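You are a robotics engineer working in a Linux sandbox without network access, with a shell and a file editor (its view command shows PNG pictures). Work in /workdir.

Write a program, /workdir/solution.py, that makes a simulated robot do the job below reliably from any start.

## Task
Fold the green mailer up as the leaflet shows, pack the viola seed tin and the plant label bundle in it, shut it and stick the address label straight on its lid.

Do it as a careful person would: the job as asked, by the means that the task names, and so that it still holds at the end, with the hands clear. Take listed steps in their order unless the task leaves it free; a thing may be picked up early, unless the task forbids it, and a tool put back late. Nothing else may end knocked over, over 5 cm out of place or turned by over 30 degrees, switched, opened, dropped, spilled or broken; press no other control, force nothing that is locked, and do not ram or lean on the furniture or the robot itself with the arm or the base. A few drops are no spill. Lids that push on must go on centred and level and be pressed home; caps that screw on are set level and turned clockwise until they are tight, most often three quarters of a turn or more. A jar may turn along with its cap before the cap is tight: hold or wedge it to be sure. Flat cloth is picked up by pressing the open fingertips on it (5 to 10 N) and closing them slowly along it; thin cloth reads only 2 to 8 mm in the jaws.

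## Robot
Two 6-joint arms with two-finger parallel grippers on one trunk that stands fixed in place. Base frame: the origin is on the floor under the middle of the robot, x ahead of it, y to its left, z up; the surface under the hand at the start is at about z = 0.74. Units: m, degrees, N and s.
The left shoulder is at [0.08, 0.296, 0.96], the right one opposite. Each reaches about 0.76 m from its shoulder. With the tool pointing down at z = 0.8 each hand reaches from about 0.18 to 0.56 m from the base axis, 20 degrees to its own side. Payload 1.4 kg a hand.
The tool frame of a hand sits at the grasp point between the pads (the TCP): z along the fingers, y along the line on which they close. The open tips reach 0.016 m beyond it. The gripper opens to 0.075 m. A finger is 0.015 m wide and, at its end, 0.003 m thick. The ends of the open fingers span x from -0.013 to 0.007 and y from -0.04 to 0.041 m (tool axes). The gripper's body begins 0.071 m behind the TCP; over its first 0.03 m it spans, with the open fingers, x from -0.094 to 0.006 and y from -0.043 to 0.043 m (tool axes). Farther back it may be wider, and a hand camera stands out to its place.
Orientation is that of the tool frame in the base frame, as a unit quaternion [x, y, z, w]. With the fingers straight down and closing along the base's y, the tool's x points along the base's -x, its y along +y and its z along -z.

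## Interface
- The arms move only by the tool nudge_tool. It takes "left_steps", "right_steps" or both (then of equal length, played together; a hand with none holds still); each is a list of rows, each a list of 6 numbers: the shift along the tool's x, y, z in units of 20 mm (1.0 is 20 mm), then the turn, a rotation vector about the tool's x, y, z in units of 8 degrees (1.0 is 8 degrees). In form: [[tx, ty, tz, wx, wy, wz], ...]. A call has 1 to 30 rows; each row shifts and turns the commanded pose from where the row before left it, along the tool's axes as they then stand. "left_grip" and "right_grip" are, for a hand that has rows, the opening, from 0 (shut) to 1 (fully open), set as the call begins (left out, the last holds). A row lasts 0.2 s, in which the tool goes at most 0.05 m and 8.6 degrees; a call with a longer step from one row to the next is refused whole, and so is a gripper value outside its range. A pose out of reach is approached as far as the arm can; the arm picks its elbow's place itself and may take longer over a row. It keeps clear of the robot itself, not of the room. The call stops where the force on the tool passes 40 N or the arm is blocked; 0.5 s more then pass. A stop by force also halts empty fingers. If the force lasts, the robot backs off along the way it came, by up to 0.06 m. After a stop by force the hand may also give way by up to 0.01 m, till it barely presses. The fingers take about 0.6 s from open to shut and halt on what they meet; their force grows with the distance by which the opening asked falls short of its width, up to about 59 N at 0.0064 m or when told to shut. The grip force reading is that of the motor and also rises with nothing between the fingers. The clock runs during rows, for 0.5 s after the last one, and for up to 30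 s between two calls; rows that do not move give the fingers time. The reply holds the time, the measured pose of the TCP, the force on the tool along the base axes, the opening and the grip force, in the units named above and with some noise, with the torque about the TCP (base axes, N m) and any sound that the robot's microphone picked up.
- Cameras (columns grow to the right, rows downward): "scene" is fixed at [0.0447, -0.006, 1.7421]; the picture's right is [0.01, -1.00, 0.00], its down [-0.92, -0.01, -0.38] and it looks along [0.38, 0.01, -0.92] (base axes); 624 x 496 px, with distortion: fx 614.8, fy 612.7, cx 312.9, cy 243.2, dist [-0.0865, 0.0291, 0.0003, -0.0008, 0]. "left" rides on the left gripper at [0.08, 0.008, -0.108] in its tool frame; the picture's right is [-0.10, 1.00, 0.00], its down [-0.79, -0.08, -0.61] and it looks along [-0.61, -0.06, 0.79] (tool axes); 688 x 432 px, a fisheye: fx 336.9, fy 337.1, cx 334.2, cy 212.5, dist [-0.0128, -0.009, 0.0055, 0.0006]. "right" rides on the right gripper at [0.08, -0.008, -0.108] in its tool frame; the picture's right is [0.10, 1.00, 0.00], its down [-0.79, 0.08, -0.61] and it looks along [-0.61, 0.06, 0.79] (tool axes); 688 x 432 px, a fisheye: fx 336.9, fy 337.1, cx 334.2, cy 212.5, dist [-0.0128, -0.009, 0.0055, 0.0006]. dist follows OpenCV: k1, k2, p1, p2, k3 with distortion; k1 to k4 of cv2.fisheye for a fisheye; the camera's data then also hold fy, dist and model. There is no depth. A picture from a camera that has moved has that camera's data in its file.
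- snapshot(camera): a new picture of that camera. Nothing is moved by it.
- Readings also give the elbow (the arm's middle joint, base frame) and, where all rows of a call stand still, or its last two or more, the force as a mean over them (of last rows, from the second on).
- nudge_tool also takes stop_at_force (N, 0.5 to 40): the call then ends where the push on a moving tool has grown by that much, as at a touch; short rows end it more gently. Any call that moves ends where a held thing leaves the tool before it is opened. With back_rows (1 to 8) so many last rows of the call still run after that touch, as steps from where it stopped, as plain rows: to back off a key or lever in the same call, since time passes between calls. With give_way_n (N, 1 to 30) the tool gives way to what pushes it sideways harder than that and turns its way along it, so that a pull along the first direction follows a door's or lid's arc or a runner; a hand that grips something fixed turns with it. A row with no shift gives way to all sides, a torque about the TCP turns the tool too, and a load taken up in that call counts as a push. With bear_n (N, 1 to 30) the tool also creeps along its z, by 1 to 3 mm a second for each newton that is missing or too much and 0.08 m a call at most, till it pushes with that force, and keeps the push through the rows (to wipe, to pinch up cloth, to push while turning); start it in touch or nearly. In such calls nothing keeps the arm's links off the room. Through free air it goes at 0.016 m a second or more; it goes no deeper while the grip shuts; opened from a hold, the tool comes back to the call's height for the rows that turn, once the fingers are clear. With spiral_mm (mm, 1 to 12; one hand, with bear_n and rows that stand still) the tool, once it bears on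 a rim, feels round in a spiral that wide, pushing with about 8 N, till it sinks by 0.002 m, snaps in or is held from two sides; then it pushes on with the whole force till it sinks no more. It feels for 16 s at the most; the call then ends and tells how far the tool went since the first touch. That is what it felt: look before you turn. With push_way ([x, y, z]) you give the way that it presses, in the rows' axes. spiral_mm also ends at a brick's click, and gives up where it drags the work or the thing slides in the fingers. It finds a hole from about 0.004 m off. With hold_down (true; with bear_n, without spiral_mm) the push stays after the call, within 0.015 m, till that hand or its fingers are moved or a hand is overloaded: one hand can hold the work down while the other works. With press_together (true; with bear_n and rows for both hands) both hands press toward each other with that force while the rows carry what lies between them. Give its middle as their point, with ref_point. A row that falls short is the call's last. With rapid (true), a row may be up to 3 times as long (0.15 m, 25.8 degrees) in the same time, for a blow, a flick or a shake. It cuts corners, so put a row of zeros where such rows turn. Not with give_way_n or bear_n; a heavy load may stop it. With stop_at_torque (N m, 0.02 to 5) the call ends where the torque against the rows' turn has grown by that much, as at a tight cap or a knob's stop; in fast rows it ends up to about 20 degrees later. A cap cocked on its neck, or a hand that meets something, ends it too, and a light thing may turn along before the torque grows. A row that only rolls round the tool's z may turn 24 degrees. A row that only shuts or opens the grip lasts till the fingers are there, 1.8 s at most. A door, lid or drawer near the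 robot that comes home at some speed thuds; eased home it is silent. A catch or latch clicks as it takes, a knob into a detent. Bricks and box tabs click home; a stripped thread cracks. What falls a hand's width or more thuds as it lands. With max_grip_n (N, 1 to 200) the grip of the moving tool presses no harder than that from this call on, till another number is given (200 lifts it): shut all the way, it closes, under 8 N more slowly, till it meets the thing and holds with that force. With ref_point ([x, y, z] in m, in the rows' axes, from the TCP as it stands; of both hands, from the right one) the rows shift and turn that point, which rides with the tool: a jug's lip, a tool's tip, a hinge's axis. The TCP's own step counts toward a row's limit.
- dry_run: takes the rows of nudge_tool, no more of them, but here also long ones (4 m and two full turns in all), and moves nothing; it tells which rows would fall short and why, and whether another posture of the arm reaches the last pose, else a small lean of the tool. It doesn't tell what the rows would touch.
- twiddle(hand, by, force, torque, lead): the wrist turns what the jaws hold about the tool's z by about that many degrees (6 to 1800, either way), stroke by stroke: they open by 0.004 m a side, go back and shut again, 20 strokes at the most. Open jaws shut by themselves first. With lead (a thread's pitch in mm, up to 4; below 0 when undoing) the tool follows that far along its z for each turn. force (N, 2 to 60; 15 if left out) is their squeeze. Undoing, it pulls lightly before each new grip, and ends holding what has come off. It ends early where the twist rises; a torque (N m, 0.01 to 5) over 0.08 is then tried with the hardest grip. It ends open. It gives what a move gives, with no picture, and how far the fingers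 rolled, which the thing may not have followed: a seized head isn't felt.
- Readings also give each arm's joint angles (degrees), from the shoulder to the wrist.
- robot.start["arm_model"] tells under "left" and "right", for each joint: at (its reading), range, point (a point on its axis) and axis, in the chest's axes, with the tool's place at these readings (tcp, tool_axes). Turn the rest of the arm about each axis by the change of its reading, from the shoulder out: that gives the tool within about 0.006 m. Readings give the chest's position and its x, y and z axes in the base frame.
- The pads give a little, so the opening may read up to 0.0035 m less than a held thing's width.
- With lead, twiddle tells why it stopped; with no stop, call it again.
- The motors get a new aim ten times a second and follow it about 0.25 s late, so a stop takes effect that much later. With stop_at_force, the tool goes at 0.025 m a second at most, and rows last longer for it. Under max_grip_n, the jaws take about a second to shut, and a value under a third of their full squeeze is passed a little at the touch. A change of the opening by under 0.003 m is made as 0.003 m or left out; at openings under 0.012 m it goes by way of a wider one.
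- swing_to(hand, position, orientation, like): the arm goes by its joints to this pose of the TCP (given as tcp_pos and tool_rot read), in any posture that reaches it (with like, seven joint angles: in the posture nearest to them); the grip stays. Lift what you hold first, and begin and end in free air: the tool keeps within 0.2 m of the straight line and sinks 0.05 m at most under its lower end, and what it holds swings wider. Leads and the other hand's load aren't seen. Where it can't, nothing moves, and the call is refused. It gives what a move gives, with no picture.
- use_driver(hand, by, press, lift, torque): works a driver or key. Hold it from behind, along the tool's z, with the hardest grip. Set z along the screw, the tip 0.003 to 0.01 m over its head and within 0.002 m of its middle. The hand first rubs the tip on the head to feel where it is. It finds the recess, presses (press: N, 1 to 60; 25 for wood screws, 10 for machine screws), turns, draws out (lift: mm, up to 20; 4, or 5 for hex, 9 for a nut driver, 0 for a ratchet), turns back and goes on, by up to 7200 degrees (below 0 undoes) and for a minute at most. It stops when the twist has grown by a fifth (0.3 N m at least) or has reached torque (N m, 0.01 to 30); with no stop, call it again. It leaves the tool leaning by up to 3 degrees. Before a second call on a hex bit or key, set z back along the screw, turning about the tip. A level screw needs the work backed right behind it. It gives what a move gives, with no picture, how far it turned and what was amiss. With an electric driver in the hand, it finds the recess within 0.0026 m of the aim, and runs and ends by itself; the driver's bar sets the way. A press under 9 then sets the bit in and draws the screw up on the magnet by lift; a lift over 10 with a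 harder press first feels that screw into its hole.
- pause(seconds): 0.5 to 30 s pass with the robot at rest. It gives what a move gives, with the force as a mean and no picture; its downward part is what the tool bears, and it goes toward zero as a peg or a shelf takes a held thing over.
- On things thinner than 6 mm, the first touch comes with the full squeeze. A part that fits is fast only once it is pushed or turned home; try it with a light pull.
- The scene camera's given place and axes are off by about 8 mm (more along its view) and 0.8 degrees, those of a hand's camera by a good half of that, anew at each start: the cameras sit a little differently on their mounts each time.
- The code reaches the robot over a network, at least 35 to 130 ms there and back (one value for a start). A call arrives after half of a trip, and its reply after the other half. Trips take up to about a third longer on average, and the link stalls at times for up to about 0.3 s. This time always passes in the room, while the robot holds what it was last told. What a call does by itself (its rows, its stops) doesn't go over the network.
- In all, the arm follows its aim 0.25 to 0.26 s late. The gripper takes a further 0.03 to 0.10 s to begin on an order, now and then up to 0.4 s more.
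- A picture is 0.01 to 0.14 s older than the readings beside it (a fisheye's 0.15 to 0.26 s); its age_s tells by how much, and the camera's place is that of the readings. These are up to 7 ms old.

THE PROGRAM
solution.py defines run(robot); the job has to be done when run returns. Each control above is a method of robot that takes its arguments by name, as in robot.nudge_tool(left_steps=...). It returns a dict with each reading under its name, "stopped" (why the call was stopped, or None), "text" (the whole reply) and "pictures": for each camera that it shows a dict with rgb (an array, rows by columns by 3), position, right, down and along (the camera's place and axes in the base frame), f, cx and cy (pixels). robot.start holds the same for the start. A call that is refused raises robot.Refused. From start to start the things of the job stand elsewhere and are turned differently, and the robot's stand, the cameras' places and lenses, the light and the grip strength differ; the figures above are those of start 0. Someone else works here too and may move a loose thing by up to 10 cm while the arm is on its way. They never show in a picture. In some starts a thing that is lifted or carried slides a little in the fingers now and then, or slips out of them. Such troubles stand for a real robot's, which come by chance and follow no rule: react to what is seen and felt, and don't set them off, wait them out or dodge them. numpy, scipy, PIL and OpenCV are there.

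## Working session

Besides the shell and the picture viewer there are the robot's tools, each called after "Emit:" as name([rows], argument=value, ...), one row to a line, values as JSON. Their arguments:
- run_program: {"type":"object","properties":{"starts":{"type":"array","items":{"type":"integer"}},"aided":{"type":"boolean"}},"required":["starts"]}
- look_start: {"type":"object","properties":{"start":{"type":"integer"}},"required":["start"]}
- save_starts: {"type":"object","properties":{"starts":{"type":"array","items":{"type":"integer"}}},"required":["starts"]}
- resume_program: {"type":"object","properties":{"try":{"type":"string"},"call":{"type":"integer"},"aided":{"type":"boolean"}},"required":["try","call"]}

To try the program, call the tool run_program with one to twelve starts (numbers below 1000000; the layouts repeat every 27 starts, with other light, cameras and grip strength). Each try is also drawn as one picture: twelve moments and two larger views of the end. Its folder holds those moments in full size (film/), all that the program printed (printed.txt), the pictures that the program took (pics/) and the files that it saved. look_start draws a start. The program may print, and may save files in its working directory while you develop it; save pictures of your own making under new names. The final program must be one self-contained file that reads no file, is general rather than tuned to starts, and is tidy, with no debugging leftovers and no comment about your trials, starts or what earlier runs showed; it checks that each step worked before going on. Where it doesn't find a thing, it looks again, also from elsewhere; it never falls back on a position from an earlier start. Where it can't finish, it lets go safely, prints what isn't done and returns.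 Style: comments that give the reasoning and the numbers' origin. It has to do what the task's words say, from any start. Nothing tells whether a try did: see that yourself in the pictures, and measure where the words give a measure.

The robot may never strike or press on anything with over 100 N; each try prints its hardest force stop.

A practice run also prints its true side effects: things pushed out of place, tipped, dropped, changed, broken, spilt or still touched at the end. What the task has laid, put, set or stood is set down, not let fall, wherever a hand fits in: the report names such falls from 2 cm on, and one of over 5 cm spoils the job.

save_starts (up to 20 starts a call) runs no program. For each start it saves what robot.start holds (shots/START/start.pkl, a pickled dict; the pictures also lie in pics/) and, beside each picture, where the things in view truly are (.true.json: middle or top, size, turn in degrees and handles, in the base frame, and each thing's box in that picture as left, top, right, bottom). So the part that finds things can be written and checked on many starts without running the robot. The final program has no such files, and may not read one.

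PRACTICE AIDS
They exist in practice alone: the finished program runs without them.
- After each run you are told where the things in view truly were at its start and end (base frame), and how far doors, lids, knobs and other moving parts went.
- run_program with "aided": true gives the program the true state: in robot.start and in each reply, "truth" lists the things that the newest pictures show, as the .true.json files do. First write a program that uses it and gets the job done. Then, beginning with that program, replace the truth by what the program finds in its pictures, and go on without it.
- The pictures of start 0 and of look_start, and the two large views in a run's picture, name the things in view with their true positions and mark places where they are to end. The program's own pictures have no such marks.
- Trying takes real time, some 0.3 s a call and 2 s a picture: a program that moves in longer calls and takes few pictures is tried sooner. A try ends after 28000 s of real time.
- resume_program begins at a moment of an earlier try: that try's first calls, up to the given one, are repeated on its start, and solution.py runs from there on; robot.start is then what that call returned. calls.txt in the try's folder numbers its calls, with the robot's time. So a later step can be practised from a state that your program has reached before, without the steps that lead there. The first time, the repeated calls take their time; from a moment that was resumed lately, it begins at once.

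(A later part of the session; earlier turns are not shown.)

Emit:
run_program(starts=[2,7,8,9,10,11,12,13,14,15,16,17], aided=true)

```text
start 2: the program ran to its end; ended at 1184 s after 667 calls; force stops 1, the hardest at 40 N; side effects: none; picture: runs/104_start2/film.png
truly, at the start (base frame, m): green mailer middle [0.365, -0.032, 0.741], turned -77.0 degrees; viola seed tin middle [0.429, 0.368, 0.748], turned -160.0 degrees; green mailer inside top [0.369, -0.031, 0.743], turned -77.0 degrees; plant label bundle middle [0.458, 0.235, 0.748], turned 170.0 degrees; address label middle [0.461, -0.362, 0.815], turned -71.0 degrees; green mailer right front ear middle [0.311, -0.161, 0.741], turned to -0.0 degrees (shut 90.0, open 0.0); green mailer front wall middle [0.284, -0.051, 0.741], turned to 0.0 degrees (shut 90.0, open 0.0); green mailer right outer wall middle [0.394, -0.152, 0.741], turned to -0.0 degrees (shut 90.0, open 0.0); green mailer right wall top middle [0.402, -0.185, 0.741], turned to 0.0 degrees (shut 90.0, open 0.0); green mailer right inner wall middle [0.409, -0.218, 0.741], turned to 0.0 degrees (shut 90.0, open 0.0); green mailer right back ear middle [0.472, -0.123, 0.741], turned to 0.0 degrees (shut 90.0, open 0.0); green mailer back wall middle [0.447, -0.012, 0.741], turned to -0.0 degrees (shut 90.0, open 0.0); green mailer left inner wall middle [0.321, 0.154, 0.741], turned to 0.0 degrees (shut 90.0, open 0.0); green mailer left wall top middle [0.329, 0.122, 0.741], turned to 0.0 degrees (shut 90.0, open 0.0); green mailer left front ear middle [0.259, 0.06, 0.741], turned to -0.0 degrees (shut 90.0, open 0.0); green mailer left outer wall middle [0.337, 0.089, 0.741], turned to -0.0 degrees (shut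 90.0, open 0.0)
truly, at the end (base frame, m): green mailer middle [0.411, 0.012, 0.741], turned -92.0 degrees; viola seed tin middle [0.429, 0.004, 0.751], turned 87.0 degrees; green mailer inside top [0.415, 0.011, 0.743], turned -92.0 degrees; plant label bundle middle [0.384, 0.004, 0.751], turned 88.0 degrees; address label middle [0.461, -0.362, 0.815], turned -71.0 degrees; green mailer left lid wing middle [0.413, 0.094, 0.821], turned to 88.8 degrees (shut 90.0, open 0.0); green mailer left wall top middle [0.415, 0.102, 0.803], turned to 81.0 degrees (shut 90.0, open 0.0); green mailer right wall top middle [0.407, -0.079, 0.802], turned to 91.4 degrees (shut 90.0, open 0.0); green mailer right lid wing middle [0.406, -0.068, 0.821], turned to 95.7 degrees (shut 90.0, open 0.0); green mailer left outer wall middle [0.415, 0.105, 0.772], turned to 89.6 degrees (shut 90.0, open 0.0); green mailer right outer wall middle [0.407, -0.082, 0.772], turned to 89.6 degrees (shut 90.0, open 0.0); green mailer left inner wall middle [0.415, 0.098, 0.774], turned to 98.3 degrees (shut 90.0, open 0.0); green mailer right inner wall middle [0.407, -0.075, 0.772], turned to 87.9 degrees (shut 90.0, open 0.0); green mailer tuck flap middle [0.365, 0.013, 0.855], turned to 81.0 degrees (shut 90.0, open 0.0); green mailer lid middle [0.424, 0.011, 0.837], turned to 46.8 degrees (shut 90.0, open 0.0); green mailer front wall middle [0.358, 0.014, 0.772], turned to 90.8 degrees (shut 90.0, open 0.0)
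truly, parts that move: green mailer right front ear turns from 90 (shut) to 0 (open) degrees: -0 at the start, -27.9 to 155.6 on the way, 89.5 at the end; green mailer front wall turns from 90 (shut) to 0 (open) degrees: 0 at the start, 0 to 146.8 on the way, 90.8 at the end; green mailer right outer wall turns from 90 (shut) to 0 (open) degrees: -0 at the start, -3.8 to 90.5 on the way, 89.6 at the end; green mailer right wall top turns from 90 (shut) to 0 (open) degrees: 0 at the start, 0 to 98.9 on the way, 91.4 at the end; green mailer right inner wall turns from 90 (shut) to 0 (open) degrees: 0 at the start, -0.2 to 113.8 on the way, 87.9 at the end; green mailer right back ear turns from 90 (shut) to 0 (open) degrees: 0 at the start, -25.5 to 164.5 on the way, 89.5 at the end; green mailer back wall turns from 90 (shut) to 0 (open) degrees: -0 at the start, -0 to 93.7 on the way, 91.3 at the end; green mailer left inner wall turns from 90 (shut) to 0 (open) degrees: 0 at the start, -0.1 to 110.9 on the way, 98.3 at the end
531 While trying to shut the lid: the crease lid is at 35 degrees.
565 While trying to shut the lid: the crease lid is at 41 degrees.
599 While trying to shut the lid: the crease lid is at 43 degrees.
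633 While trying to shut the lid: the crease lid is at 45 degrees.
667 While trying to shut the lid: the crease lid is at 46 degrees.

start 7: the program ran to its end; ended at 1273 s after 688 calls; force stops 0; side effects: none; picture: runs/104_start7/film.png
truly, at the start (base frame, m): green mailer middle [0.319, 0.037, 0.741], turned -98.0 degrees; viola seed tin middle [0.314, 0.444, 0.748], turned -5.0 degrees; green mailer inside top [0.323, 0.037, 0.743], turned -98.0 degrees; plant label bundle middle [0.495, 0.25, 0.748], turned 23.0 degrees; address label middle [0.369, -0.28, 0.815], turned -91.0 degrees; green mailer right outer wall middle [0.301, -0.085, 0.741], turned to -0.0 degrees (shut 90.0, open 0.0); green mailer right front ear middle [0.221, -0.063, 0.741], turned to -0.0 degrees (shut 90.0, open 0.0); green mailer front wall middle [0.236, 0.05, 0.741], turned to 0.0 degrees (shut 90.0, open 0.0); green mailer right wall top middle [0.296, -0.119, 0.741], turned to 0.0 degrees (shut 90.0, open 0.0); green mailer right back ear middle [0.384, -0.087, 0.741], turned to 0.0 degrees (shut 90.0, open 0.0); green mailer right inner wall middle [0.291, -0.152, 0.741], turned to 0.0 degrees (shut 90.0, open 0.0); green mailer back wall middle [0.402, 0.025, 0.741], turned to -0.0 degrees (shut 90.0, open 0.0); green mailer left inner wall middle [0.347, 0.227, 0.741], turned to 0.0 degrees (shut 90.0, open 0.0); green mailer left wall top middle [0.342, 0.194, 0.741], turned to 0.0 degrees (shut 90.0, open 0.0); green mailer left outer wall middle [0.337, 0.16, 0.741], turned to -0.0 degrees (shut 90.0, open 0.0); green mailer left front ear middle [0.254, 0.162, 0.741], turned to -0.0 degrees (shut 90.0, open 0.0)
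truly, at the end (base frame, m): green mailer middle [0.404, -0.024, 0.741], turned -97.0 degrees; viola seed tin middle [0.421, -0.038, 0.751], turned -97.0 degrees; green mailer inside top [0.408, -0.024, 0.743], turned -97.0 degrees; plant label bundle middle [0.376, -0.019, 0.751], turned -96.0 degrees; address label middle [0.369, -0.28, 0.815], turned -91.0 degrees; label feeder middle [0.41, -0.28, 0.777], turned -91.0 degrees; green mailer left lid wing middle [0.412, 0.058, 0.819], turned to 88.8 degrees (shut 90.0, open 0.0); green mailer right lid wing middle [0.392, -0.105, 0.819], turned to 88.8 degrees (shut 90.0, open 0.0); green mailer left wall top middle [0.415, 0.066, 0.803], turned to 82.3 degrees (shut 90.0, open 0.0); green mailer right wall top middle [0.393, -0.113, 0.802], turned to 91.2 degrees (shut 90.0, open 0.0); green mailer right outer wall middle [0.393, -0.116, 0.772], turned to 89.6 degrees (shut 90.0, open 0.0); green mailer left outer wall middle [0.415, 0.069, 0.772], turned to 89.6 degrees (shut 90.0, open 0.0); green mailer left inner wall middle [0.414, 0.062, 0.773], turned to 96.9 degrees (shut 90.0, open 0.0); green mailer right inner wall middle [0.394, -0.109, 0.772], turned to 88.1 degrees (shut 90.0, open 0.0); green mailer tuck flap middle [0.356, -0.018, 0.853], turned to 76.1 degrees (shut 90.0, open 0.0); green mailer lid middle [0.416, -0.025, 0.836], turned to 48.6 degrees (shut 90.0, open 0.0)
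truly, parts that move: green mailer right outer wall turns from 90 (shut) to 0 (open) degrees: -0 at the start, -1.5 to 90.5 on the way, 89.6 at the end; green mailer right front ear turns from 90 (shut) to 0 (open) degrees: -0 at the start, -26.9 to 157.7 on the way, 89.5 at the end; green mailer front wall turns from 90 (shut) to 0 (open) degrees: 0 at the start, 0 to 146 on the way, 90.7 at the end; green mailer right wall top turns from 90 (shut) to 0 (open) degrees: 0 at the start, -1.6 to 99 on the way, 91.2 at the end; green mailer right back ear turns from 90 (shut) to 0 (open) degrees: 0 at the start, -28.7 to 165.4 on the way, 89.5 at the end; green mailer right inner wall turns from 90 (shut) to 0 (open) degrees: 0 at the start, -1.5 to 110.3 on the way, 88.1 at the end; green mailer back wall turns from 90 (shut) to 0 (open) degrees: -0 at the start, -0 to 93.4 on the way, 91.3 at the end; green mailer left inner wall turns from 90 (shut) to 0 (open) degrees: 0 at the start, -0.2 to 110 on the way, 96.9 at the end
552 While trying to shut the lid: the crease lid is at 38 degrees.
586 While trying to shut the lid: the crease lid is at 42 degrees.
620 While trying to shut the lid: the crease lid is at 45 degrees.
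654 While trying to shut the lid: the crease lid is at 47 degrees.
688 While trying to shut the lid: the crease lid is at 48 degrees.

start 8: the program ran to its end; ended at 1334 s after 718 calls; force stops 0; side effects: none; picture: runs/104_start8/film.png
truly, at the start (base frame, m): green mailer middle [0.291, 0.1, 0.741], turned -114.0 degrees; viola seed tin middle [0.523, 0.278, 0.748], turned 9.0 degrees; green mailer inside top [0.294, 0.099, 0.743], turned -114.0 degrees; plant label bundle middle [0.279, 0.403, 0.748], turned 143.0 degrees; address label middle [0.393, -0.292, 0.815], turned -100.0 degrees; green mailer right outer wall middle [0.24, -0.013, 0.741], turned to -0.0 degrees (shut 90.0, open 0.0); green mailer right wall top middle [0.227, -0.044, 0.741], turned to 0.0 degrees (shut 90.0, open 0.0); green mailer right back ear middle [0.32, -0.037, 0.741], turned to 0.0 degrees (shut 90.0, open 0.0); green mailer right inner wall middle [0.213, -0.075, 0.741], turned to 0.0 degrees (shut 90.0, open 0.0); green mailer right front ear middle [0.169, 0.03, 0.741], turned to -0.0 degrees (shut 90.0, open 0.0); green mailer back wall middle [0.368, 0.066, 0.741], turned to -0.0 degrees (shut 90.0, open 0.0); green mailer front wall middle [0.214, 0.134, 0.741], turned to 0.0 degrees (shut 90.0, open 0.0); green mailer right lid wing middle [0.401, -0.063, 0.741], turned to 0.0 degrees (shut 90.0, open 0.0); green mailer lid middle [0.443, 0.033, 0.741], turned to -0.0 degrees (shut 90.0, open 0.0); green mailer left front ear middle [0.261, 0.237, 0.741], turned to -0.0 degrees (shut 90.0, open 0.0); green mailer left wall top middle [0.354, 0.245, 0.741], turned to 0.0 degrees (shut 90.0, open 0.0)
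truly, at the end (base frame, m): green mailer middle [0.401, 0.029, 0.741], turned -93.0 degrees; viola seed tin middle [0.422, 0.016, 0.751], turned -92.0 degrees; green mailer inside top [0.405, 0.029, 0.743], turned -93.0 degrees; plant label bundle middle [0.37, 0.022, 0.751], turned 90.0 degrees; address label middle [0.393, -0.292, 0.815], turned -100.0 degrees; green mailer left lid wing middle [0.402, 0.111, 0.82], turned to 88.9 degrees (shut 90.0, open 0.0); green mailer left wall top middle [0.405, 0.119, 0.803], turned to 79.5 degrees (shut 90.0, open 0.0); green mailer right lid wing middle [0.395, -0.053, 0.82], turned to 88.8 degrees (shut 90.0, open 0.0); green mailer right wall top middle [0.397, -0.061, 0.803], turned to 89.5 degrees (shut 90.0, open 0.0); green mailer left outer wall middle [0.405, 0.122, 0.772], turned to 89.6 degrees (shut 90.0, open 0.0); green mailer right outer wall middle [0.396, -0.065, 0.772], turned to 89.6 degrees (shut 90.0, open 0.0); green mailer left inner wall middle [0.405, 0.115, 0.774], turned to 99.7 degrees (shut 90.0, open 0.0); green mailer right inner wall middle [0.397, -0.058, 0.773], turned to 89.9 degrees (shut 90.0, open 0.0); label feeder middle [0.433, -0.3, 0.777], turned -100.0 degrees; green mailer tuck flap middle [0.352, 0.031, 0.855], turned to 75.2 degrees (shut 90.0, open 0.0); green mailer lid middle [0.413, 0.028, 0.836], turned to 48.2 degrees (shut 90.0, open 0.0)
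truly, parts that move: green mailer right outer wall turns from 90 (shut) to 0 (open) degrees: -0 at the start, -0.5 to 90.4 on the way, 89.6 at the end; green mailer right wall top turns from 90 (shut) to 0 (open) degrees: 0 at the start, -1.2 to 99.1 on the way, 89.5 at the end; green mailer right back ear turns from 90 (shut) to 0 (open) degrees: 0 at the start, -26.3 to 162.3 on the way, 89.5 at the end; green mailer right inner wall turns from 90 (shut) to 0 (open) degrees: 0 at the start, -1.3 to 111.1 on the way, 89.9 at the end; green mailer right front ear turns from 90 (shut) to 0 (open) degrees: -0 at the start, -27.5 to 136.2 on the way, 89.5 at the end; green mailer back wall turns from 90 (shut) to 0 (open) degrees: -0 at the start, -0 to 93.8 on the way, 91.3 at the end; green mailer front wall turns from 90 (shut) to 0 (open) degrees: 0 at the start, 0 to 146.2 on the way, 90.8 at the end; green mailer right lid wing turns from 90 (shut) to 0 (open) degrees: 0 at the start, -51.4 to 166.7 on the way, 88.8 at the end
582 While trying to shut the lid: the crease lid is at 38 degrees.
616 While trying to shut the lid: the crease lid is at 44 degrees.
650 While trying to shut the lid: the crease lid is at 46 degrees.
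684 While trying to shut the lid: the crease lid is at 48 degrees.
718 While trying to shut the lid: the crease lid is at 49 degrees.

start 9: the program ran to its end; ended at 1301 s after 703 calls; force stops 1, the hardest at 40 N; side effects: none; picture: runs/104_start9/film.png
truly, at the start (base frame, m): green mailer middle [0.314, -0.061, 0.741], turned -63.0 degrees; viola seed tin middle [0.262, 0.291, 0.748], turned 75.0 degrees; green mailer inside top [0.318, -0.059, 0.743], turned -63.0 degrees; plant label bundle middle [0.44, 0.319, 0.748], turned -145.0 degrees; address label middle [0.47, -0.329, 0.815], turned -111.0 degrees; green mailer left back ear middle [0.337, 0.077, 0.741], turned to 0.0 degrees (shut 90.0, open 0.0); green mailer front wall middle [0.24, -0.099, 0.741], turned to 0.0 degrees (shut 90.0, open 0.0); green mailer left inner wall middle [0.228, 0.109, 0.741], turned to 0.0 degrees (shut 90.0, open 0.0); green mailer left wall top middle [0.243, 0.08, 0.741], turned to 0.0 degrees (shut 90.0, open 0.0); green mailer right outer wall middle [0.371, -0.172, 0.741], turned to -0.0 degrees (shut 90.0, open 0.0); green mailer left outer wall middle [0.258, 0.049, 0.741], turned to -0.0 degrees (shut 90.0, open 0.0); green mailer back wall middle [0.39, -0.023, 0.741], turned to -0.0 degrees (shut 90.0, open 0.0); green mailer right front ear middle [0.292, -0.2, 0.741], turned to -0.0 degrees (shut 90.0, open 0.0); green mailer left lid wing middle [0.416, 0.107, 0.741], turned to 0.0 degrees (shut 90.0, open 0.0); green mailer right back ear middle [0.439, -0.125, 0.741], turned to 0.0 degrees (shut 90.0, open 0.0); green mailer right wall top middle [0.386, -0.202, 0.741], turned to 0.0 degrees (shut 90.0, open 0.0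)
truly, at the end (base frame, m): green mailer middle [0.414, 0.033, 0.741], turned -87.0 degrees; viola seed tin middle [0.435, 0.03, 0.751], turned -88.0 degrees; green mailer inside top [0.418, 0.034, 0.743], turned -87.0 degrees; plant label bundle middle [0.388, 0.028, 0.751], turned 93.0 degrees; address label middle [0.47, -0.329, 0.815], turned -111.0 degrees; green mailer left lid wing middle [0.408, 0.116, 0.82], turned to 88.8 degrees (shut 90.0, open 0.0); green mailer right lid wing middle [0.416, -0.049, 0.82], turned to 88.8 degrees (shut 90.0, open 0.0); green mailer left wall top middle [0.41, 0.124, 0.803], turned to 82.8 degrees (shut 90.0, open 0.0); green mailer right wall top middle [0.418, -0.057, 0.803], turned to 90.4 degrees (shut 90.0, open 0.0); green mailer right outer wall middle [0.418, -0.06, 0.772], turned to 89.6 degrees (shut 90.0, open 0.0); green mailer left outer wall middle [0.41, 0.127, 0.772], turned to 89.6 degrees (shut 90.0, open 0.0); green mailer left inner wall middle [0.41, 0.12, 0.773], turned to 96.5 degrees (shut 90.0, open 0.0); green mailer right inner wall middle [0.418, -0.053, 0.772], turned to 89.0 degrees (shut 90.0, open 0.0); green mailer tuck flap middle [0.366, 0.031, 0.856], turned to 74.6 degrees (shut 90.0, open 0.0); green mailer lid middle [0.427, 0.034, 0.837], turned to 47.6 degrees (shut 90.0, open 0.0); green mailer front wall middle [0.361, 0.031, 0.772], turned to 90.8 degrees (shut 90.0, open 0.0)
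truly, parts that move: green mailer left back ear turns from 90 (shut) to 0 (open) degrees: 0 at the start, -57.1 to 163.8 on the way, 89.5 at the end; green mailer front wall turns from 90 (shut) to 0 (open) degrees: 0 at the start, 0 to 144.3 on the way, 90.8 at the end; green mailer left inner wall turns from 90 (shut) to 0 (open) degrees: 0 at the start, -0.1 to 110.7 on the way, 96.5 at the end; green mailer left wall top turns from 90 (shut) to 0 (open) degrees: 0 at the start, -0.2 to 98.9 on the way, 82.8 at the end; green mailer right outer wall turns from 90 (shut) to 0 (open) degrees: -0 at the start, -0.1 to 90.4 on the way, 89.6 at the end; green mailer left outer wall turns from 90 (shut) to 0 (open) degrees: -0 at the start, -7.6 to 90.5 on the way, 89.6 at the end; green mailer back wall turns from 90 (shut) to 0 (open) degrees: -0 at the start, -0 to 94.1 on the way, 91.3 at the end; green mailer right front ear turns from 90 (shut) to 0 (open) degrees: -0 at the start, -22 to 153.8 on the way, 89.5 at the end
213 While trying to fold the right ears: the crease back_ear_r is at 52 degrees.
601 While trying to shut the lid: the crease lid is at 39 degrees.
635 While trying to shut the lid: the crease lid is at 42 degrees.
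669 While trying to shut the lid: the crease lid is at 44 degrees.
703 While trying to shut the lid: the crease lid is at 46 degrees.

start 10: the program ran to its end; ended at 1520 s after 731 calls; force stops 2, the hardest at 40 N; side effects: none; picture: runs/104_start10/film.png
truly, at the start (base frame, m): green mailer middle [0.406, 0.1, 0.741], turned -77.0 degrees; viola seed tin middle [0.427, 0.393, 0.748], turned 10.0 degrees; green mailer inside top [0.41, 0.101, 0.743], turned -77.0 degrees; plant label bundle middle [0.592, 0.329, 0.748], turned -180.0 degrees; address label middle [0.574, -0.272, 0.815], turned -106.0 degrees; green mailer left inner wall middle [0.364, 0.286, 0.741], turned to 0.0 degrees (shut 90.0, open 0.0); green mailer left wall top middle [0.371, 0.254, 0.741], turned to 0.0 degrees (shut 90.0, open 0.0); green mailer left outer wall middle [0.379, 0.221, 0.741], turned to -0.0 degrees (shut 90.0, open 0.0); green mailer right front ear middle [0.35, -0.029, 0.741], turned to -0.0 degrees (shut 90.0, open 0.0); green mailer left front ear middle [0.3, 0.193, 0.741], turned to -0.0 degrees (shut 90.0, open 0.0); green mailer left back ear middle [0.462, 0.229, 0.741], turned to 0.0 degrees (shut 90.0, open 0.0); green mailer front wall middle [0.324, 0.082, 0.741], turned to -0.0 degrees (shut 90.0, open 0.0); green mailer right outer wall middle [0.433, -0.021, 0.741], turned to -0.0 degrees (shut 90.0, open 0.0); green mailer right wall top middle [0.44, -0.054, 0.741], turned to 0.0 degrees (shut 90.0, open 0.0); green mailer right inner wall middle [0.447, -0.087, 0.741], turned to 0.0 degrees (shut 90.0, open 0.0); green mailer left lid wing middle [0.546, 0.238, 0.741], turned to 0.0 degrees (shut 90.0, open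 0.0)
truly, at the end (base frame, m): address label middle [0.392, -0.065, 0.802], turned -90.0 degrees; green mailer left wall top middle [0.387, 0.048, 0.803], turned to 76.9 degrees (shut 90.0, open 0.0); green mailer right wall top middle [0.389, -0.132, 0.802], turned to 90.9 degrees (shut 90.0, open 0.0); green mailer right outer wall middle [0.389, -0.136, 0.772], turned to 89.5 degrees (shut 90.0, open 0.0); green mailer left outer wall middle [0.387, 0.051, 0.772], turned to 89.7 degrees (shut 90.0, open 0.0); green mailer left inner wall middle [0.387, 0.044, 0.774], turned to 102.3 degrees (shut 90.0, open 0.0); green mailer left lid wing middle [0.388, 0.04, 0.778], turned to 89.0 degrees (shut 90.0, open 0.0); green mailer right inner wall middle [0.389, -0.128, 0.772], turned to 88.4 degrees (shut 90.0, open 0.0); green mailer right lid wing middle [0.39, -0.12, 0.778], turned to 101.0 degrees (shut 90.0, open 0.0); green mailer lid middle [0.388, -0.042, 0.8], turned to 91.5 degrees (shut 90.0, open 0.0); green mailer front wall middle [0.334, -0.043, 0.772], turned to 89.3 degrees (shut 90.0, open 0.0); green mailer back wall middle [0.441, -0.041, 0.772], turned to 91.1 degrees (shut 90.0, open 0.0); label feeder middle [0.613, -0.283, 0.777], turned -106.0 degrees
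truly, parts that move: green mailer left inner wall turns from 90 (shut) to 0 (open) degrees: 0 at the start, -0.2 to 112.3 on the way, 102.3 at the end; green mailer left wall top turns from 90 (shut) to 0 (open) degrees: 0 at the start, -0.8 to 83.9 on the way, 76.9 at the end; green mailer left outer wall turns from 90 (shut) to 0 (open) degrees: -0 at the start, -4.1 to 90.5 on the way, 89.7 at the end; green mailer right front ear turns from 90 (shut) to 0 (open) degrees: -0 at the start, -32.6 to 143.5 on the way, 89.5 at the end; green mailer left front ear turns from 90 (shut) to 0 (open) degrees: -0 at the start, -34.1 to 164.3 on the way, 89.5 at the end; green mailer left back ear turns from 90 (shut) to 0 (open) degrees: 0 at the start, -22.1 to 166.1 on the way, 89.5 at the end; green mailer front wall turns from 90 (shut) to 0 (open) degrees: -0 at the start, -0.1 to 148 on the way, 89.3 at the end; green mailer right outer wall turns from 90 (shut) to 0 (open) degrees: -0 at the start, -0.5 to 90.4 on the way, 89.5 at the end
208 While trying to fold the right ears: the crease back_ear_r is at 44 degrees.
242 While trying to fold the right ears: the crease back_ear_r is at 45 degrees.
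283 While trying to fold the right ears: the crease back_ear_r is at 43 degrees.
325 While trying to fold the right ears: the crease back_ear_r is at 43 degrees.
The mailer is folded, packed, shut and labelled.

start 11: the program ran to its end; ended at 1125 s after 589 calls; force stops 0; side effects: none; picture: runs/104_start11/film.png
truly, at the start (base frame, m): green mailer middle [0.43, -0.149, 0.741], turned -75.0 degrees; viola seed tin middle [0.385, 0.247, 0.748], turned -30.0 degrees; green mailer inside top [0.434, -0.148, 0.743], turned -75.0 degrees; plant label bundle middle [0.567, 0.11, 0.748], turned 60.0 degrees; address label middle [0.605, -0.357, 0.815], turned -64.0 degrees; green mailer front wall middle [0.35, -0.171, 0.741], turned to 0.0 degrees (shut 90.0, open 0.0); green mailer left inner wall middle [0.38, 0.035, 0.741], turned to 0.0 degrees (shut 90.0, open 0.0); green mailer right front ear middle [0.381, -0.28, 0.741], turned to -0.0 degrees (shut 90.0, open 0.0); green mailer left wall top middle [0.388, 0.003, 0.741], turned to 0.0 degrees (shut 90.0, open 0.0); green mailer left outer wall middle [0.397, -0.029, 0.741], turned to -0.0 degrees (shut 90.0, open 0.0); green mailer left front ear middle [0.321, -0.061, 0.741], turned to -0.0 degrees (shut 90.0, open 0.0); green mailer right outer wall middle [0.463, -0.268, 0.741], turned to -0.0 degrees (shut 90.0, open 0.0); green mailer right wall top middle [0.472, -0.301, 0.741], turned to 0.0 degrees (shut 90.0, open 0.0); green mailer left back ear middle [0.48, -0.018, 0.741], turned to 0.0 degrees (shut 90.0, open 0.0); green mailer right inner wall middle [0.481, -0.333, 0.741], turned to 0.0 degrees (shut 90.0, open 0.0); green mailer back wall middle [0.512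, -0.126, 0.741], turned to -0.0 degrees (shut 90.0, open 0.0)
truly, at the end (base frame, m): address label middle [0.451, -0.047, 0.802], turned -90.0 degrees; green mailer right wall top middle [0.442, -0.12, 0.802], turned to 92.0 degrees (shut 90.0, open 0.0); green mailer left wall top middle [0.452, 0.061, 0.803], turned to 78.5 degrees (shut 90.0, open 0.0); green mailer right outer wall middle [0.442, -0.123, 0.772], turned to 89.6 degrees (shut 90.0, open 0.0); green mailer left outer wall middle [0.452, 0.064, 0.772], turned to 89.7 degrees (shut 90.0, open 0.0); green mailer right inner wall middle [0.442, -0.116, 0.772], turned to 87.4 degrees (shut 90.0, open 0.0); green mailer left inner wall middle [0.451, 0.057, 0.774], turned to 100.7 degrees (shut 90.0, open 0.0); green mailer left lid wing middle [0.452, 0.053, 0.778], turned to 89.3 degrees (shut 90.0, open 0.0); green mailer right lid wing middle [0.444, -0.107, 0.778], turned to 100.0 degrees (shut 90.0, open 0.0); green mailer lid middle [0.447, -0.029, 0.8], turned to 91.4 degrees (shut 90.0, open 0.0); green mailer front wall middle [0.393, -0.027, 0.772], turned to 89.3 degrees (shut 90.0, open 0.0); green mailer tuck flap middle [0.396, -0.027, 0.771], turned to 88.1 degrees (shut 90.0, open 0.0); green mailer back wall middle [0.5, -0.032, 0.772], turned to 91.1 degrees (shut 90.0, open 0.0); label feeder middle [0.642, -0.339, 0.777], turned -64.0 degrees; cover card middle [0.458, 0.435, 0.751], turned -89.0 degrees; pink blotter middle [0.373, 0.435, 0.751], turned -91.0 degrees
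truly, parts that move: green mailer front wall turns from 90 (shut) to 0 (open) degrees: 0 at the start, -0.1 to 147.8 on the way, 89.3 at the end; green mailer left inner wall turns from 90 (shut) to 0 (open) degrees: 0 at the start, -0.1 to 110.4 on the way, 100.7 at the end; green mailer right front ear turns from 90 (shut) to 0 (open) degrees: -0 at the start, -35.1 to 157.2 on the way, 89.5 at the end; green mailer left wall top turns from 90 (shut) to 0 (open) degrees: 0 at the start, 0 to 84.7 on the way, 78.5 at the end; green mailer left outer wall turns from 90 (shut) to 0 (open) degrees: -0 at the start, -0 to 90.8 on the way, 89.7 at the end; green mailer left front ear turns from 90 (shut) to 0 (open) degrees: -0 at the start, -31.9 to 165.7 on the way, 89.5 at the end; green mailer right outer wall turns from 90 (shut) to 0 (open) degrees: -0 at the start, -4.5 to 90.5 on the way, 89.6 at the end; green mailer right wall top turns from 90 (shut) to 0 (open) degrees: 0 at the start, -0.3 to 99 on the way, 92 at the end
The mailer is folded, packed, shut and labelled.

start 12: the program ran to its end; ended at 1213 s after 662 calls; force stops 0; side effects: none; picture: runs/104_start12/film.png
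truly, at the start (base frame, m): green mailer middle [0.37, 0.127, 0.741], turned -58.0 degrees; viola seed tin middle [0.335, 0.412, 0.748], turned 59.0 degrees; green mailer inside top [0.374, 0.129, 0.743], turned -58.0 degrees; plant label bundle middle [0.477, 0.458, 0.748], turned -79.0 degrees; address label middle [0.532, -0.207, 0.815], turned -115.0 degrees; green mailer front wall middle [0.299, 0.083, 0.741], turned to 0.0 degrees (shut 90.0, open 0.0); green mailer right front ear middle [0.359, -0.013, 0.741], turned to -0.0 degrees (shut 90.0, open 0.0); green mailer left inner wall middle [0.27, 0.29, 0.741], turned to 0.0 degrees (shut 90.0, open 0.0); green mailer left wall top middle [0.288, 0.261, 0.741], turned to 0.0 degrees (shut 90.0, open 0.0); green mailer left outer wall middle [0.305, 0.232, 0.741], turned to -0.0 degrees (shut 90.0, open 0.0); green mailer left front ear middle [0.241, 0.18, 0.741], turned to -0.0 degrees (shut 90.0, open 0.0); green mailer left back ear middle [0.381, 0.267, 0.741], turned to 0.0 degrees (shut 90.0, open 0.0); green mailer right outer wall middle [0.435, 0.021, 0.741], turned to -0.0 degrees (shut 90.0, open 0.0); green mailer right wall top middle [0.453, -0.008, 0.741], turned to 0.0 degrees (shut 90.0, open 0.0); green mailer right inner wall middle [0.47, -0.036, 0.741], turned to 0.0 degrees (shut 90.0, open 0.0); green mailer left lid wing middle [0.458, 0.303, 0.741], turned to 0.0 degrees (shut 90.0, open 0.0)
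truly, at the end (base frame, m): green mailer middle [0.402, 0.048, 0.741], turned -92.0 degrees; viola seed tin middle [0.422, 0.036, 0.751], turned -93.0 degrees; green mailer inside top [0.406, 0.048, 0.743], turned -92.0 degrees; plant label bundle middle [0.374, 0.036, 0.751], turned 89.0 degrees; address label middle [0.532, -0.207, 0.815], turned -115.0 degrees; green mailer left lid wing middle [0.403, 0.131, 0.82], turned to 88.8 degrees (shut 90.0, open 0.0); green mailer left wall top middle [0.405, 0.138, 0.803], turned to 83.4 degrees (shut 90.0, open 0.0); green mailer right lid wing middle [0.396, -0.034, 0.82], turned to 88.8 degrees (shut 90.0, open 0.0); green mailer right wall top middle [0.398, -0.042, 0.803], turned to 90.4 degrees (shut 90.0, open 0.0); green mailer left outer wall middle [0.405, 0.142, 0.772], turned to 89.6 degrees (shut 90.0, open 0.0); green mailer right outer wall middle [0.398, -0.045, 0.772], turned to 89.6 degrees (shut 90.0, open 0.0); green mailer left inner wall middle [0.405, 0.135, 0.773], turned to 95.9 degrees (shut 90.0, open 0.0); green mailer right inner wall middle [0.398, -0.038, 0.772], turned to 88.9 degrees (shut 90.0, open 0.0); green mailer tuck flap middle [0.354, 0.05, 0.854], turned to 77.9 degrees (shut 90.0, open 0.0); green mailer lid middle [0.415, 0.048, 0.836], turned to 47.9 degrees (shut 90.0, open 0.0); green mailer front wall middle [0.349, 0.05, 0.772], turned to 90.7 degrees (shut 90.0, open 0.0)
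truly, parts that move: green mailer front wall turns from 90 (shut) to 0 (open) degrees: 0 at the start, 0 to 144.1 on the way, 90.7 at the end; green mailer right front ear turns from 90 (shut) to 0 (open) degrees: -0 at the start, -21.6 to 142.7 on the way, 89.5 at the end; green mailer left inner wall turns from 90 (shut) to 0 (open) degrees: 0 at the start, -0.4 to 111.1 on the way, 95.9 at the end; green mailer left wall top turns from 90 (shut) to 0 (open) degrees: 0 at the start, -0.4 to 96.1 on the way, 83.4 at the end; green mailer left outer wall turns from 90 (shut) to 0 (open) degrees: -0 at the start, -7.3 to 90.4 on the way, 89.6 at the end; green mailer left front ear turns from 90 (shut) to 0 (open) degrees: -0 at the start, -32.4 to 161.8 on the way, 89.5 at the end; green mailer left back ear turns from 90 (shut) to 0 (open) degrees: 0 at the start, -31.2 to 168.8 on the way, 89.8 at the end; green mailer right outer wall turns from 90 (shut) to 0 (open) degrees: -0 at the start, -0.2 to 90.4 on the way, 89.6 at the end
526 While trying to shut the lid: the crease lid is at 37 degrees.
560 While trying to shut the lid: the crease lid is at 43 degrees.
594 While trying to shut the lid: the crease lid is at 44 degrees.
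628 While trying to shut the lid: the crease lid is at 48 degrees.
662 While trying to shut the lid: the crease lid is at 48 degrees.

start 13: the program did not end by itself; ended at 74 s after 60 calls; force stops 0; side effects: none; picture: runs/104_start13/film.png
truly, at the start (base frame, m): green mailer middle [0.351, 0.188, 0.741], turned -94.0 degrees; viola seed tin middle [0.361, 0.48, 0.748], turned 113.0 degrees; green mailer inside top [0.355, 0.188, 0.743], turned -94.0 degrees; plant label bundle middle [0.606, 0.406, 0.748], turned -110.0 degrees; address label middle [0.612, -0.243, 0.815], turned -65.0 degrees; green mailer right inner wall middle [0.337, -0.003, 0.741], turned to 0.0 degrees (shut 90.0, open 0.0); green mailer right front ear middle [0.26, 0.081, 0.741], turned to -0.0 degrees (shut 90.0, open 0.0); green mailer right wall top middle [0.339, 0.031, 0.741], turned to 0.0 degrees (shut 90.0, open 0.0); green mailer right outer wall middle [0.342, 0.064, 0.741], turned to -0.0 degrees (shut 90.0, open 0.0); green mailer right back ear middle [0.425, 0.069, 0.741], turned to 0.0 degrees (shut 90.0, open 0.0); green mailer front wall middle [0.268, 0.194, 0.741], turned to -0.0 degrees (shut 90.0, open 0.0); green mailer left front ear middle [0.278, 0.307, 0.741], turned to -0.0 degrees (shut 90.0, open 0.0); green mailer left outer wall middle [0.361, 0.312, 0.741], turned to -0.0 degrees (shut 90.0, open 0.0); green mailer left wall top middle [0.363, 0.345, 0.741], turned to 0.0 degrees (shut 90.0, open 0.0); green mailer left inner wall middle [0.366, 0.379, 0.741], turned to 0.0 degrees (shut 90.0, open 0.0); green mailer back wall middle [0.435, 0.182, 0.741], turned to -0.0 degrees (shut 90.0, open 0.0)
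truly, at the end (base frame, m): green mailer middle [0.351, 0.188, 0.741], turned -94.0 degrees; viola seed tin middle [0.361, 0.48, 0.748], turned 113.0 degrees; green mailer inside top [0.355, 0.188, 0.743], turned -94.0 degrees; plant label bundle middle [0.606, 0.406, 0.748], turned -110.0 degrees; address label middle [0.612, -0.243, 0.815], turned -65.0 degrees; green mailer left front ear middle [0.278, 0.307, 0.741], turned to -0.0 degrees (shut 90.0, open 0.0); green mailer left wall top middle [0.363, 0.345, 0.741], turned to 0.0 degrees (shut 90.0, open 0.0); green mailer left outer wall middle [0.361, 0.312, 0.741], turned to -0.0 degrees (shut 90.0, open 0.0); green mailer left inner wall middle [0.366, 0.379, 0.741], turned to 0.0 degrees (shut 90.0, open 0.0); green mailer front wall middle [0.268, 0.194, 0.741], turned to -0.0 degrees (shut 90.0, open 0.0); green mailer left back ear middle [0.442, 0.295, 0.741], turned to 0.0 degrees (shut 90.0, open 0.0); green mailer back wall middle [0.435, 0.182, 0.741], turned to -0.0 degrees (shut 90.0, open 0.0); green mailer right front ear middle [0.26, 0.081, 0.741], turned to -0.0 degrees (shut 90.0, open 0.0); green mailer left lid wing middle [0.525, 0.279, 0.741], turned to 0.0 degrees (shut 90.0, open 0.0); green mailer right outer wall middle [0.342, 0.064, 0.741], turned to -0.0 degrees (shut 90.0, open 0.0); green mailer lid middle [0.517, 0.175, 0.741], turned to -0.0 degrees (shut 90.0, open 0.0)
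truly, parts that move: green mailer right inner wall turns from 90 (shut) to 0 (open) degrees: 0 at the start, 0 to 0 on the way, 0 at the end; green mailer right front ear turns from 90 (shut) to 0 (open) degrees: -0 at the start, -0 to -0 on the way, -0 at the end; green mailer right wall top turns from 90 (shut) to 0 (open) degrees: 0 at the start, 0 to 0 on the way, 0 at the end; green mailer right outer wall turns from 90 (shut) to 0 (open) degrees: -0 at the start, -0 to -0 on the way, -0 at the end; green mailer right back ear turns from 90 (shut) to 0 (open) degrees: 0 at the start, 0 to 0 on the way, 0 at the end; green mailer front wall turns from 90 (shut) to 0 (open) degrees: -0 at the start, -0 to -0 on the way, -0 at the end; green mailer left front ear turns from 90 (shut) to 0 (open) degrees: -0 at the start, -0 to -0 on the way, -0 at the end; green mailer left outer wall turns from 90 (shut) to 0 (open) degrees: -0 at the start, -0 to -0 on the way, -0 at the end

start 14: the program ran to its end; ended at 1247 s after 681 calls; force stops 0; side effects: none; picture: runs/104_start14/film.png
truly, at the start (base frame, m): green mailer middle [0.411, 0.073, 0.741], turned -65.0 degrees; viola seed tin middle [0.407, 0.384, 0.748], turned 114.0 degrees; green mailer inside top [0.415, 0.075, 0.743], turned -65.0 degrees; plant label bundle middle [0.511, 0.346, 0.748], turned 97.0 degrees; address label middle [0.58, -0.241, 0.815], turned -118.0 degrees; green mailer left inner wall middle [0.331, 0.247, 0.741], turned to 0.0 degrees (shut 90.0, open 0.0); green mailer left wall top middle [0.345, 0.216, 0.741], turned to 0.0 degrees (shut 90.0, open 0.0); green mailer left outer wall middle [0.359, 0.186, 0.741], turned to -0.0 degrees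 (shut 90.0, open 0.0); green mailer left front ear middle [0.289, 0.142, 0.741], turned to -0.0 degrees (shut 90.0, open 0.0); green mailer front wall middle [0.335, 0.038, 0.741], turned to 0.0 degrees (shut 90.0, open 0.0); green mailer right front ear middle [0.383, -0.065, 0.741], turned to -0.0 degrees (shut 90.0, open 0.0); green mailer left back ear middle [0.439, 0.211, 0.741], turned to 0.0 degrees (shut 90.0, open 0.0); green mailer right outer wall middle [0.463, -0.04, 0.741], turned to -0.0 degrees (shut 90.0, open 0.0); green mailer left lid wing middle [0.519, 0.237, 0.741], turned to 0.0 degrees (shut 90.0, open 0.0); green mailer back wall middle [0.488, 0.108, 0.741], turned to -0.0 degrees (shut 90.0, open 0.0); green mailer right wall top middle [0.477, -0.071, 0.741], turned to 0.0 degrees (shut 90.0, open 0.0)
truly, at the end (base frame, m): green mailer middle [0.422, 0.02, 0.741], turned -98.0 degrees; viola seed tin middle [0.44, 0.013, 0.751], turned 83.0 degrees; green mailer inside top [0.426, 0.02, 0.743], turned -98.0 degrees; plant label bundle middle [0.39, 0.019, 0.751], turned 83.0 degrees; address label middle [0.58, -0.241, 0.815], turned -118.0 degrees; green mailer left lid wing middle [0.432, 0.102, 0.82], turned to 88.8 degrees (shut 90.0, open 0.0); green mailer left wall top middle [0.435, 0.11, 0.803], turned to 77.2 degrees (shut 90.0, open 0.0); green mailer right wall top middle [0.409, -0.069, 0.802], turned to 91.9 degrees (shut 90.0, open 0.0); green mailer right lid wing middle [0.409, -0.058, 0.82], turned to 95.3 degrees (shut 90.0, open 0.0); green mailer left outer wall middle [0.435, 0.113, 0.772], turned to 89.7 degrees (shut 90.0, open 0.0); green mailer right outer wall middle [0.409, -0.072, 0.772], turned to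 89.6 degrees (shut 90.0, open 0.0); green mailer left inner wall middle [0.434, 0.106, 0.774], turned to 101.9 degrees (shut 90.0, open 0.0); green mailer right inner wall middle [0.41, -0.065, 0.772], turned to 87.4 degrees (shut 90.0, open 0.0); green mailer tuck flap middle [0.374, 0.027, 0.855], turned to 75.6 degrees (shut 90.0, open 0.0); green mailer lid middle [0.435, 0.019, 0.836], turned to 48.1 degrees (shut 90.0, open 0.0); green mailer front wall middle [0.37, 0.028, 0.772], turned to 90.8 degrees (shut 90.0, open 0.0)
truly, parts that move: green mailer left inner wall turns from 90 (shut) to 0 (open) degrees: 0 at the start, -0.2 to 114.5 on the way, 101.9 at the end; green mailer left wall top turns from 90 (shut) to 0 (open) degrees: 0 at the start, 0 to 90.4 on the way, 77.2 at the end; green mailer left outer wall turns from 90 (shut) to 0 (open) degrees: -0 at the start, -0 to 90.6 on the way, 89.7 at the end; green mailer left front ear turns from 90 (shut) to 0 (open) degrees: -0 at the start, -27.9 to 163.6 on the way, 89.5 at the end; green mailer front wall turns from 90 (shut) to 0 (open) degrees: 0 at the start, -0.5 to 146.4 on the way, 90.8 at the end; green mailer right front ear turns from 90 (shut) to 0 (open) degrees: -0 at the start, -34.4 to 156.8 on the way, 89.5 at the end; green mailer left back ear turns from 90 (shut) to 0 (open) degrees: 0 at the start, -27.8 to 167.8 on the way, 89.5 at the end; green mailer right outer wall turns from 90 (shut) to 0 (open) degrees: -0 at the start, -4.4 to 90.4 on the way, 89.6 at the end
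545 While trying to shut the lid: the crease lid is at 40 degrees.
579 While trying to shut the lid: the crease lid is at 43 degrees.
613 While trying to shut the lid: the crease lid is at 46 degrees.
647 While trying to shut the lid: the crease lid is at 47 degrees.
681 While trying to shut the lid: the crease lid is at 49 degrees.

start 15: the program did not end by itself; ended at 73 s after 59 calls; force stops 0; side effects: none; picture: runs/104_start15/film.png
truly, at the start (base frame, m): green mailer middle [0.365, 0.149, 0.741], turned -111.0 degrees; viola seed tin middle [0.273, 0.47, 0.748], turned -131.0 degrees; green mailer inside top [0.368, 0.147, 0.743], turned -111.0 degrees; plant label bundle middle [0.537, 0.429, 0.748], turned -106.0 degrees; address label middle [0.515, -0.128, 0.815], turned -94.0 degrees; green mailer right wall top middle [0.308, 0.002, 0.741], turned to 0.0 degrees (shut 90.0, open 0.0); green mailer right inner wall middle [0.296, -0.03, 0.741], turned to 0.0 degrees (shut 90.0, open 0.0); green mailer right outer wall middle [0.32, 0.033, 0.741], turned to -0.0 degrees (shut 90.0, open 0.0); green mailer right front ear middle [0.247, 0.073, 0.741], turned to -0.0 degrees (shut 90.0, open 0.0); green mailer left front ear middle [0.328, 0.284, 0.741], turned to -0.0 degrees (shut 90.0, open 0.0); green mailer left inner wall middle [0.433, 0.327, 0.741], turned to 0.0 degrees (shut 90.0, open 0.0); green mailer left wall top middle [0.421, 0.296, 0.741], turned to 0.0 degrees (shut 90.0, open 0.0); green mailer left outer wall middle [0.409, 0.265, 0.741], turned to -0.0 degrees (shut 90.0, open 0.0); green mailer right back ear middle [0.401, 0.013, 0.741], turned to 0.0 degrees (shut 90.0, open 0.0); green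 mailer front wall middle [0.286, 0.179, 0.741], turned to 0.0 degrees (shut 90.0, open 0.0); green mailer left back ear middle [0.482, 0.225, 0.741], turned to 0.0 degrees (shut 90.0, open 0.0)
truly, at the end (base frame, m): green mailer middle [0.365, 0.149, 0.741], turned -111.0 degrees; viola seed tin middle [0.273, 0.47, 0.748], turned -131.0 degrees; green mailer inside top [0.368, 0.147, 0.743], turned -111.0 degrees; plant label bundle middle [0.537, 0.429, 0.748], turned -106.0 degrees; address label middle [0.515, -0.128, 0.815], turned -94.0 degrees; green mailer left front ear middle [0.328, 0.284, 0.741], turned to -0.0 degrees (shut 90.0, open 0.0); green mailer front wall middle [0.286, 0.179, 0.741], turned to 0.0 degrees (shut 90.0, open 0.0); green mailer left wall top middle [0.421, 0.296, 0.741], turned to 0.0 degrees (shut 90.0, open 0.0); green mailer left outer wall middle [0.409, 0.265, 0.741], turned to -0.0 degrees (shut 90.0, open 0.0); green mailer left inner wall middle [0.433, 0.327, 0.741], turned to 0.0 degrees (shut 90.0, open 0.0); green mailer left back ear middle [0.482, 0.225, 0.741], turned to 0.0 degrees (shut 90.0, open 0.0); green mailer right front ear middle [0.247, 0.073, 0.741], turned to -0.0 degrees (shut 90.0, open 0.0); pink blotter middle [0.273, 0.635, 0.751], turned -91.0 degrees; green mailer back wall middle [0.443, 0.119, 0.741], turned to -0.0 degrees (shut 90.0, open 0.0); cover card middle [0.358, 0.635, 0.751], turned -89.0 degrees; green mailer right inner wall middle [0.296, -0.03, 0.741], turned to 0.0 degrees (shut 90.0, open 0.0)
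truly, parts that move: green mailer right wall top turns from 90 (shut) to 0 (open) degrees: 0 at the start, 0 to 0 on the way, 0 at the end; green mailer right inner wall turns from 90 (shut) to 0 (open) degrees: 0 at the start, 0 to 0 on the way, 0 at the end; green mailer right outer wall turns from 90 (shut) to 0 (open) degrees: -0 at the start, -0 to -0 on the way, -0 at the end; green mailer right front ear turns from 90 (shut) to 0 (open) degrees: -0 at the start, -0 to -0 on the way, -0 at the end; green mailer left front ear turns from 90 (shut) to 0 (open) degrees: -0 at the start, -0 to -0 on the way, -0 at the end; green mailer left inner wall turns from 90 (shut) to 0 (open) degrees: 0 at the start, 0 to 0 on the way, 0 at the end; green mailer left wall top turns from 90 (shut) to 0 (open) degrees: 0 at the start, 0 to 0 on the way, 0 at the end; green mailer left outer wall turns from 90 (shut) to 0 (open) degrees: -0 at the start, -0 to -0 on the way, -0 at the end

start 16: the program did not end by itself; ended at 73 s after 59 calls; force stops 0; side effects: none; picture: runs/104_start16/film.png
truly, at the start (base frame, m): green mailer middle [0.244, 0.044, 0.741], turned -83.0 degrees; viola seed tin middle [0.441, 0.274, 0.748], turned -28.0 degrees; green mailer inside top [0.248, 0.044, 0.743], turned -83.0 degrees; plant label bundle middle [0.472, 0.398, 0.748], turned -174.0 degrees; address label middle [0.403, -0.346, 0.815], turned -64.0 degrees; green mailer right outer wall middle [0.259, -0.079, 0.741], turned to -0.0 degrees (shut 90.0, open 0.0); green mailer right wall top middle [0.264, -0.113, 0.741], turned to 0.0 degrees (shut 90.0, open 0.0); green mailer left back ear middle [0.312, 0.167, 0.741], turned to 0.0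 degrees (shut 90.0, open 0.0); green mailer right back ear middle [0.34, -0.058, 0.741], turned to 0.0 degrees (shut 90.0, open 0.0); green mailer left lid wing middle [0.396, 0.168, 0.741], turned to 0.0 degrees (shut 90.0, open 0.0); green mailer right inner wall middle [0.268, -0.146, 0.741], turned to 0.0 degrees (shut 90.0, open 0.0); green mailer right front ear middle [0.176, -0.079, 0.741], turned to -0.0 degrees (shut 90.0, open 0.0); green mailer left wall top middle [0.224, 0.2, 0.741], turned to 0.0 degrees (shut 90.0, open 0.0); green mailer left inner wall middle [0.22, 0.233, 0.741], turned to 0.0 degrees (shut 90.0, open 0.0); green mailer back wall middle [0.327, 0.054, 0.741], turned to -0.0 degrees (shut 90.0, open 0.0); green mailer left outer wall middle [0.229, 0.167, 0.741], turned to -0.0 degrees (shut 90.0, open 0.0)
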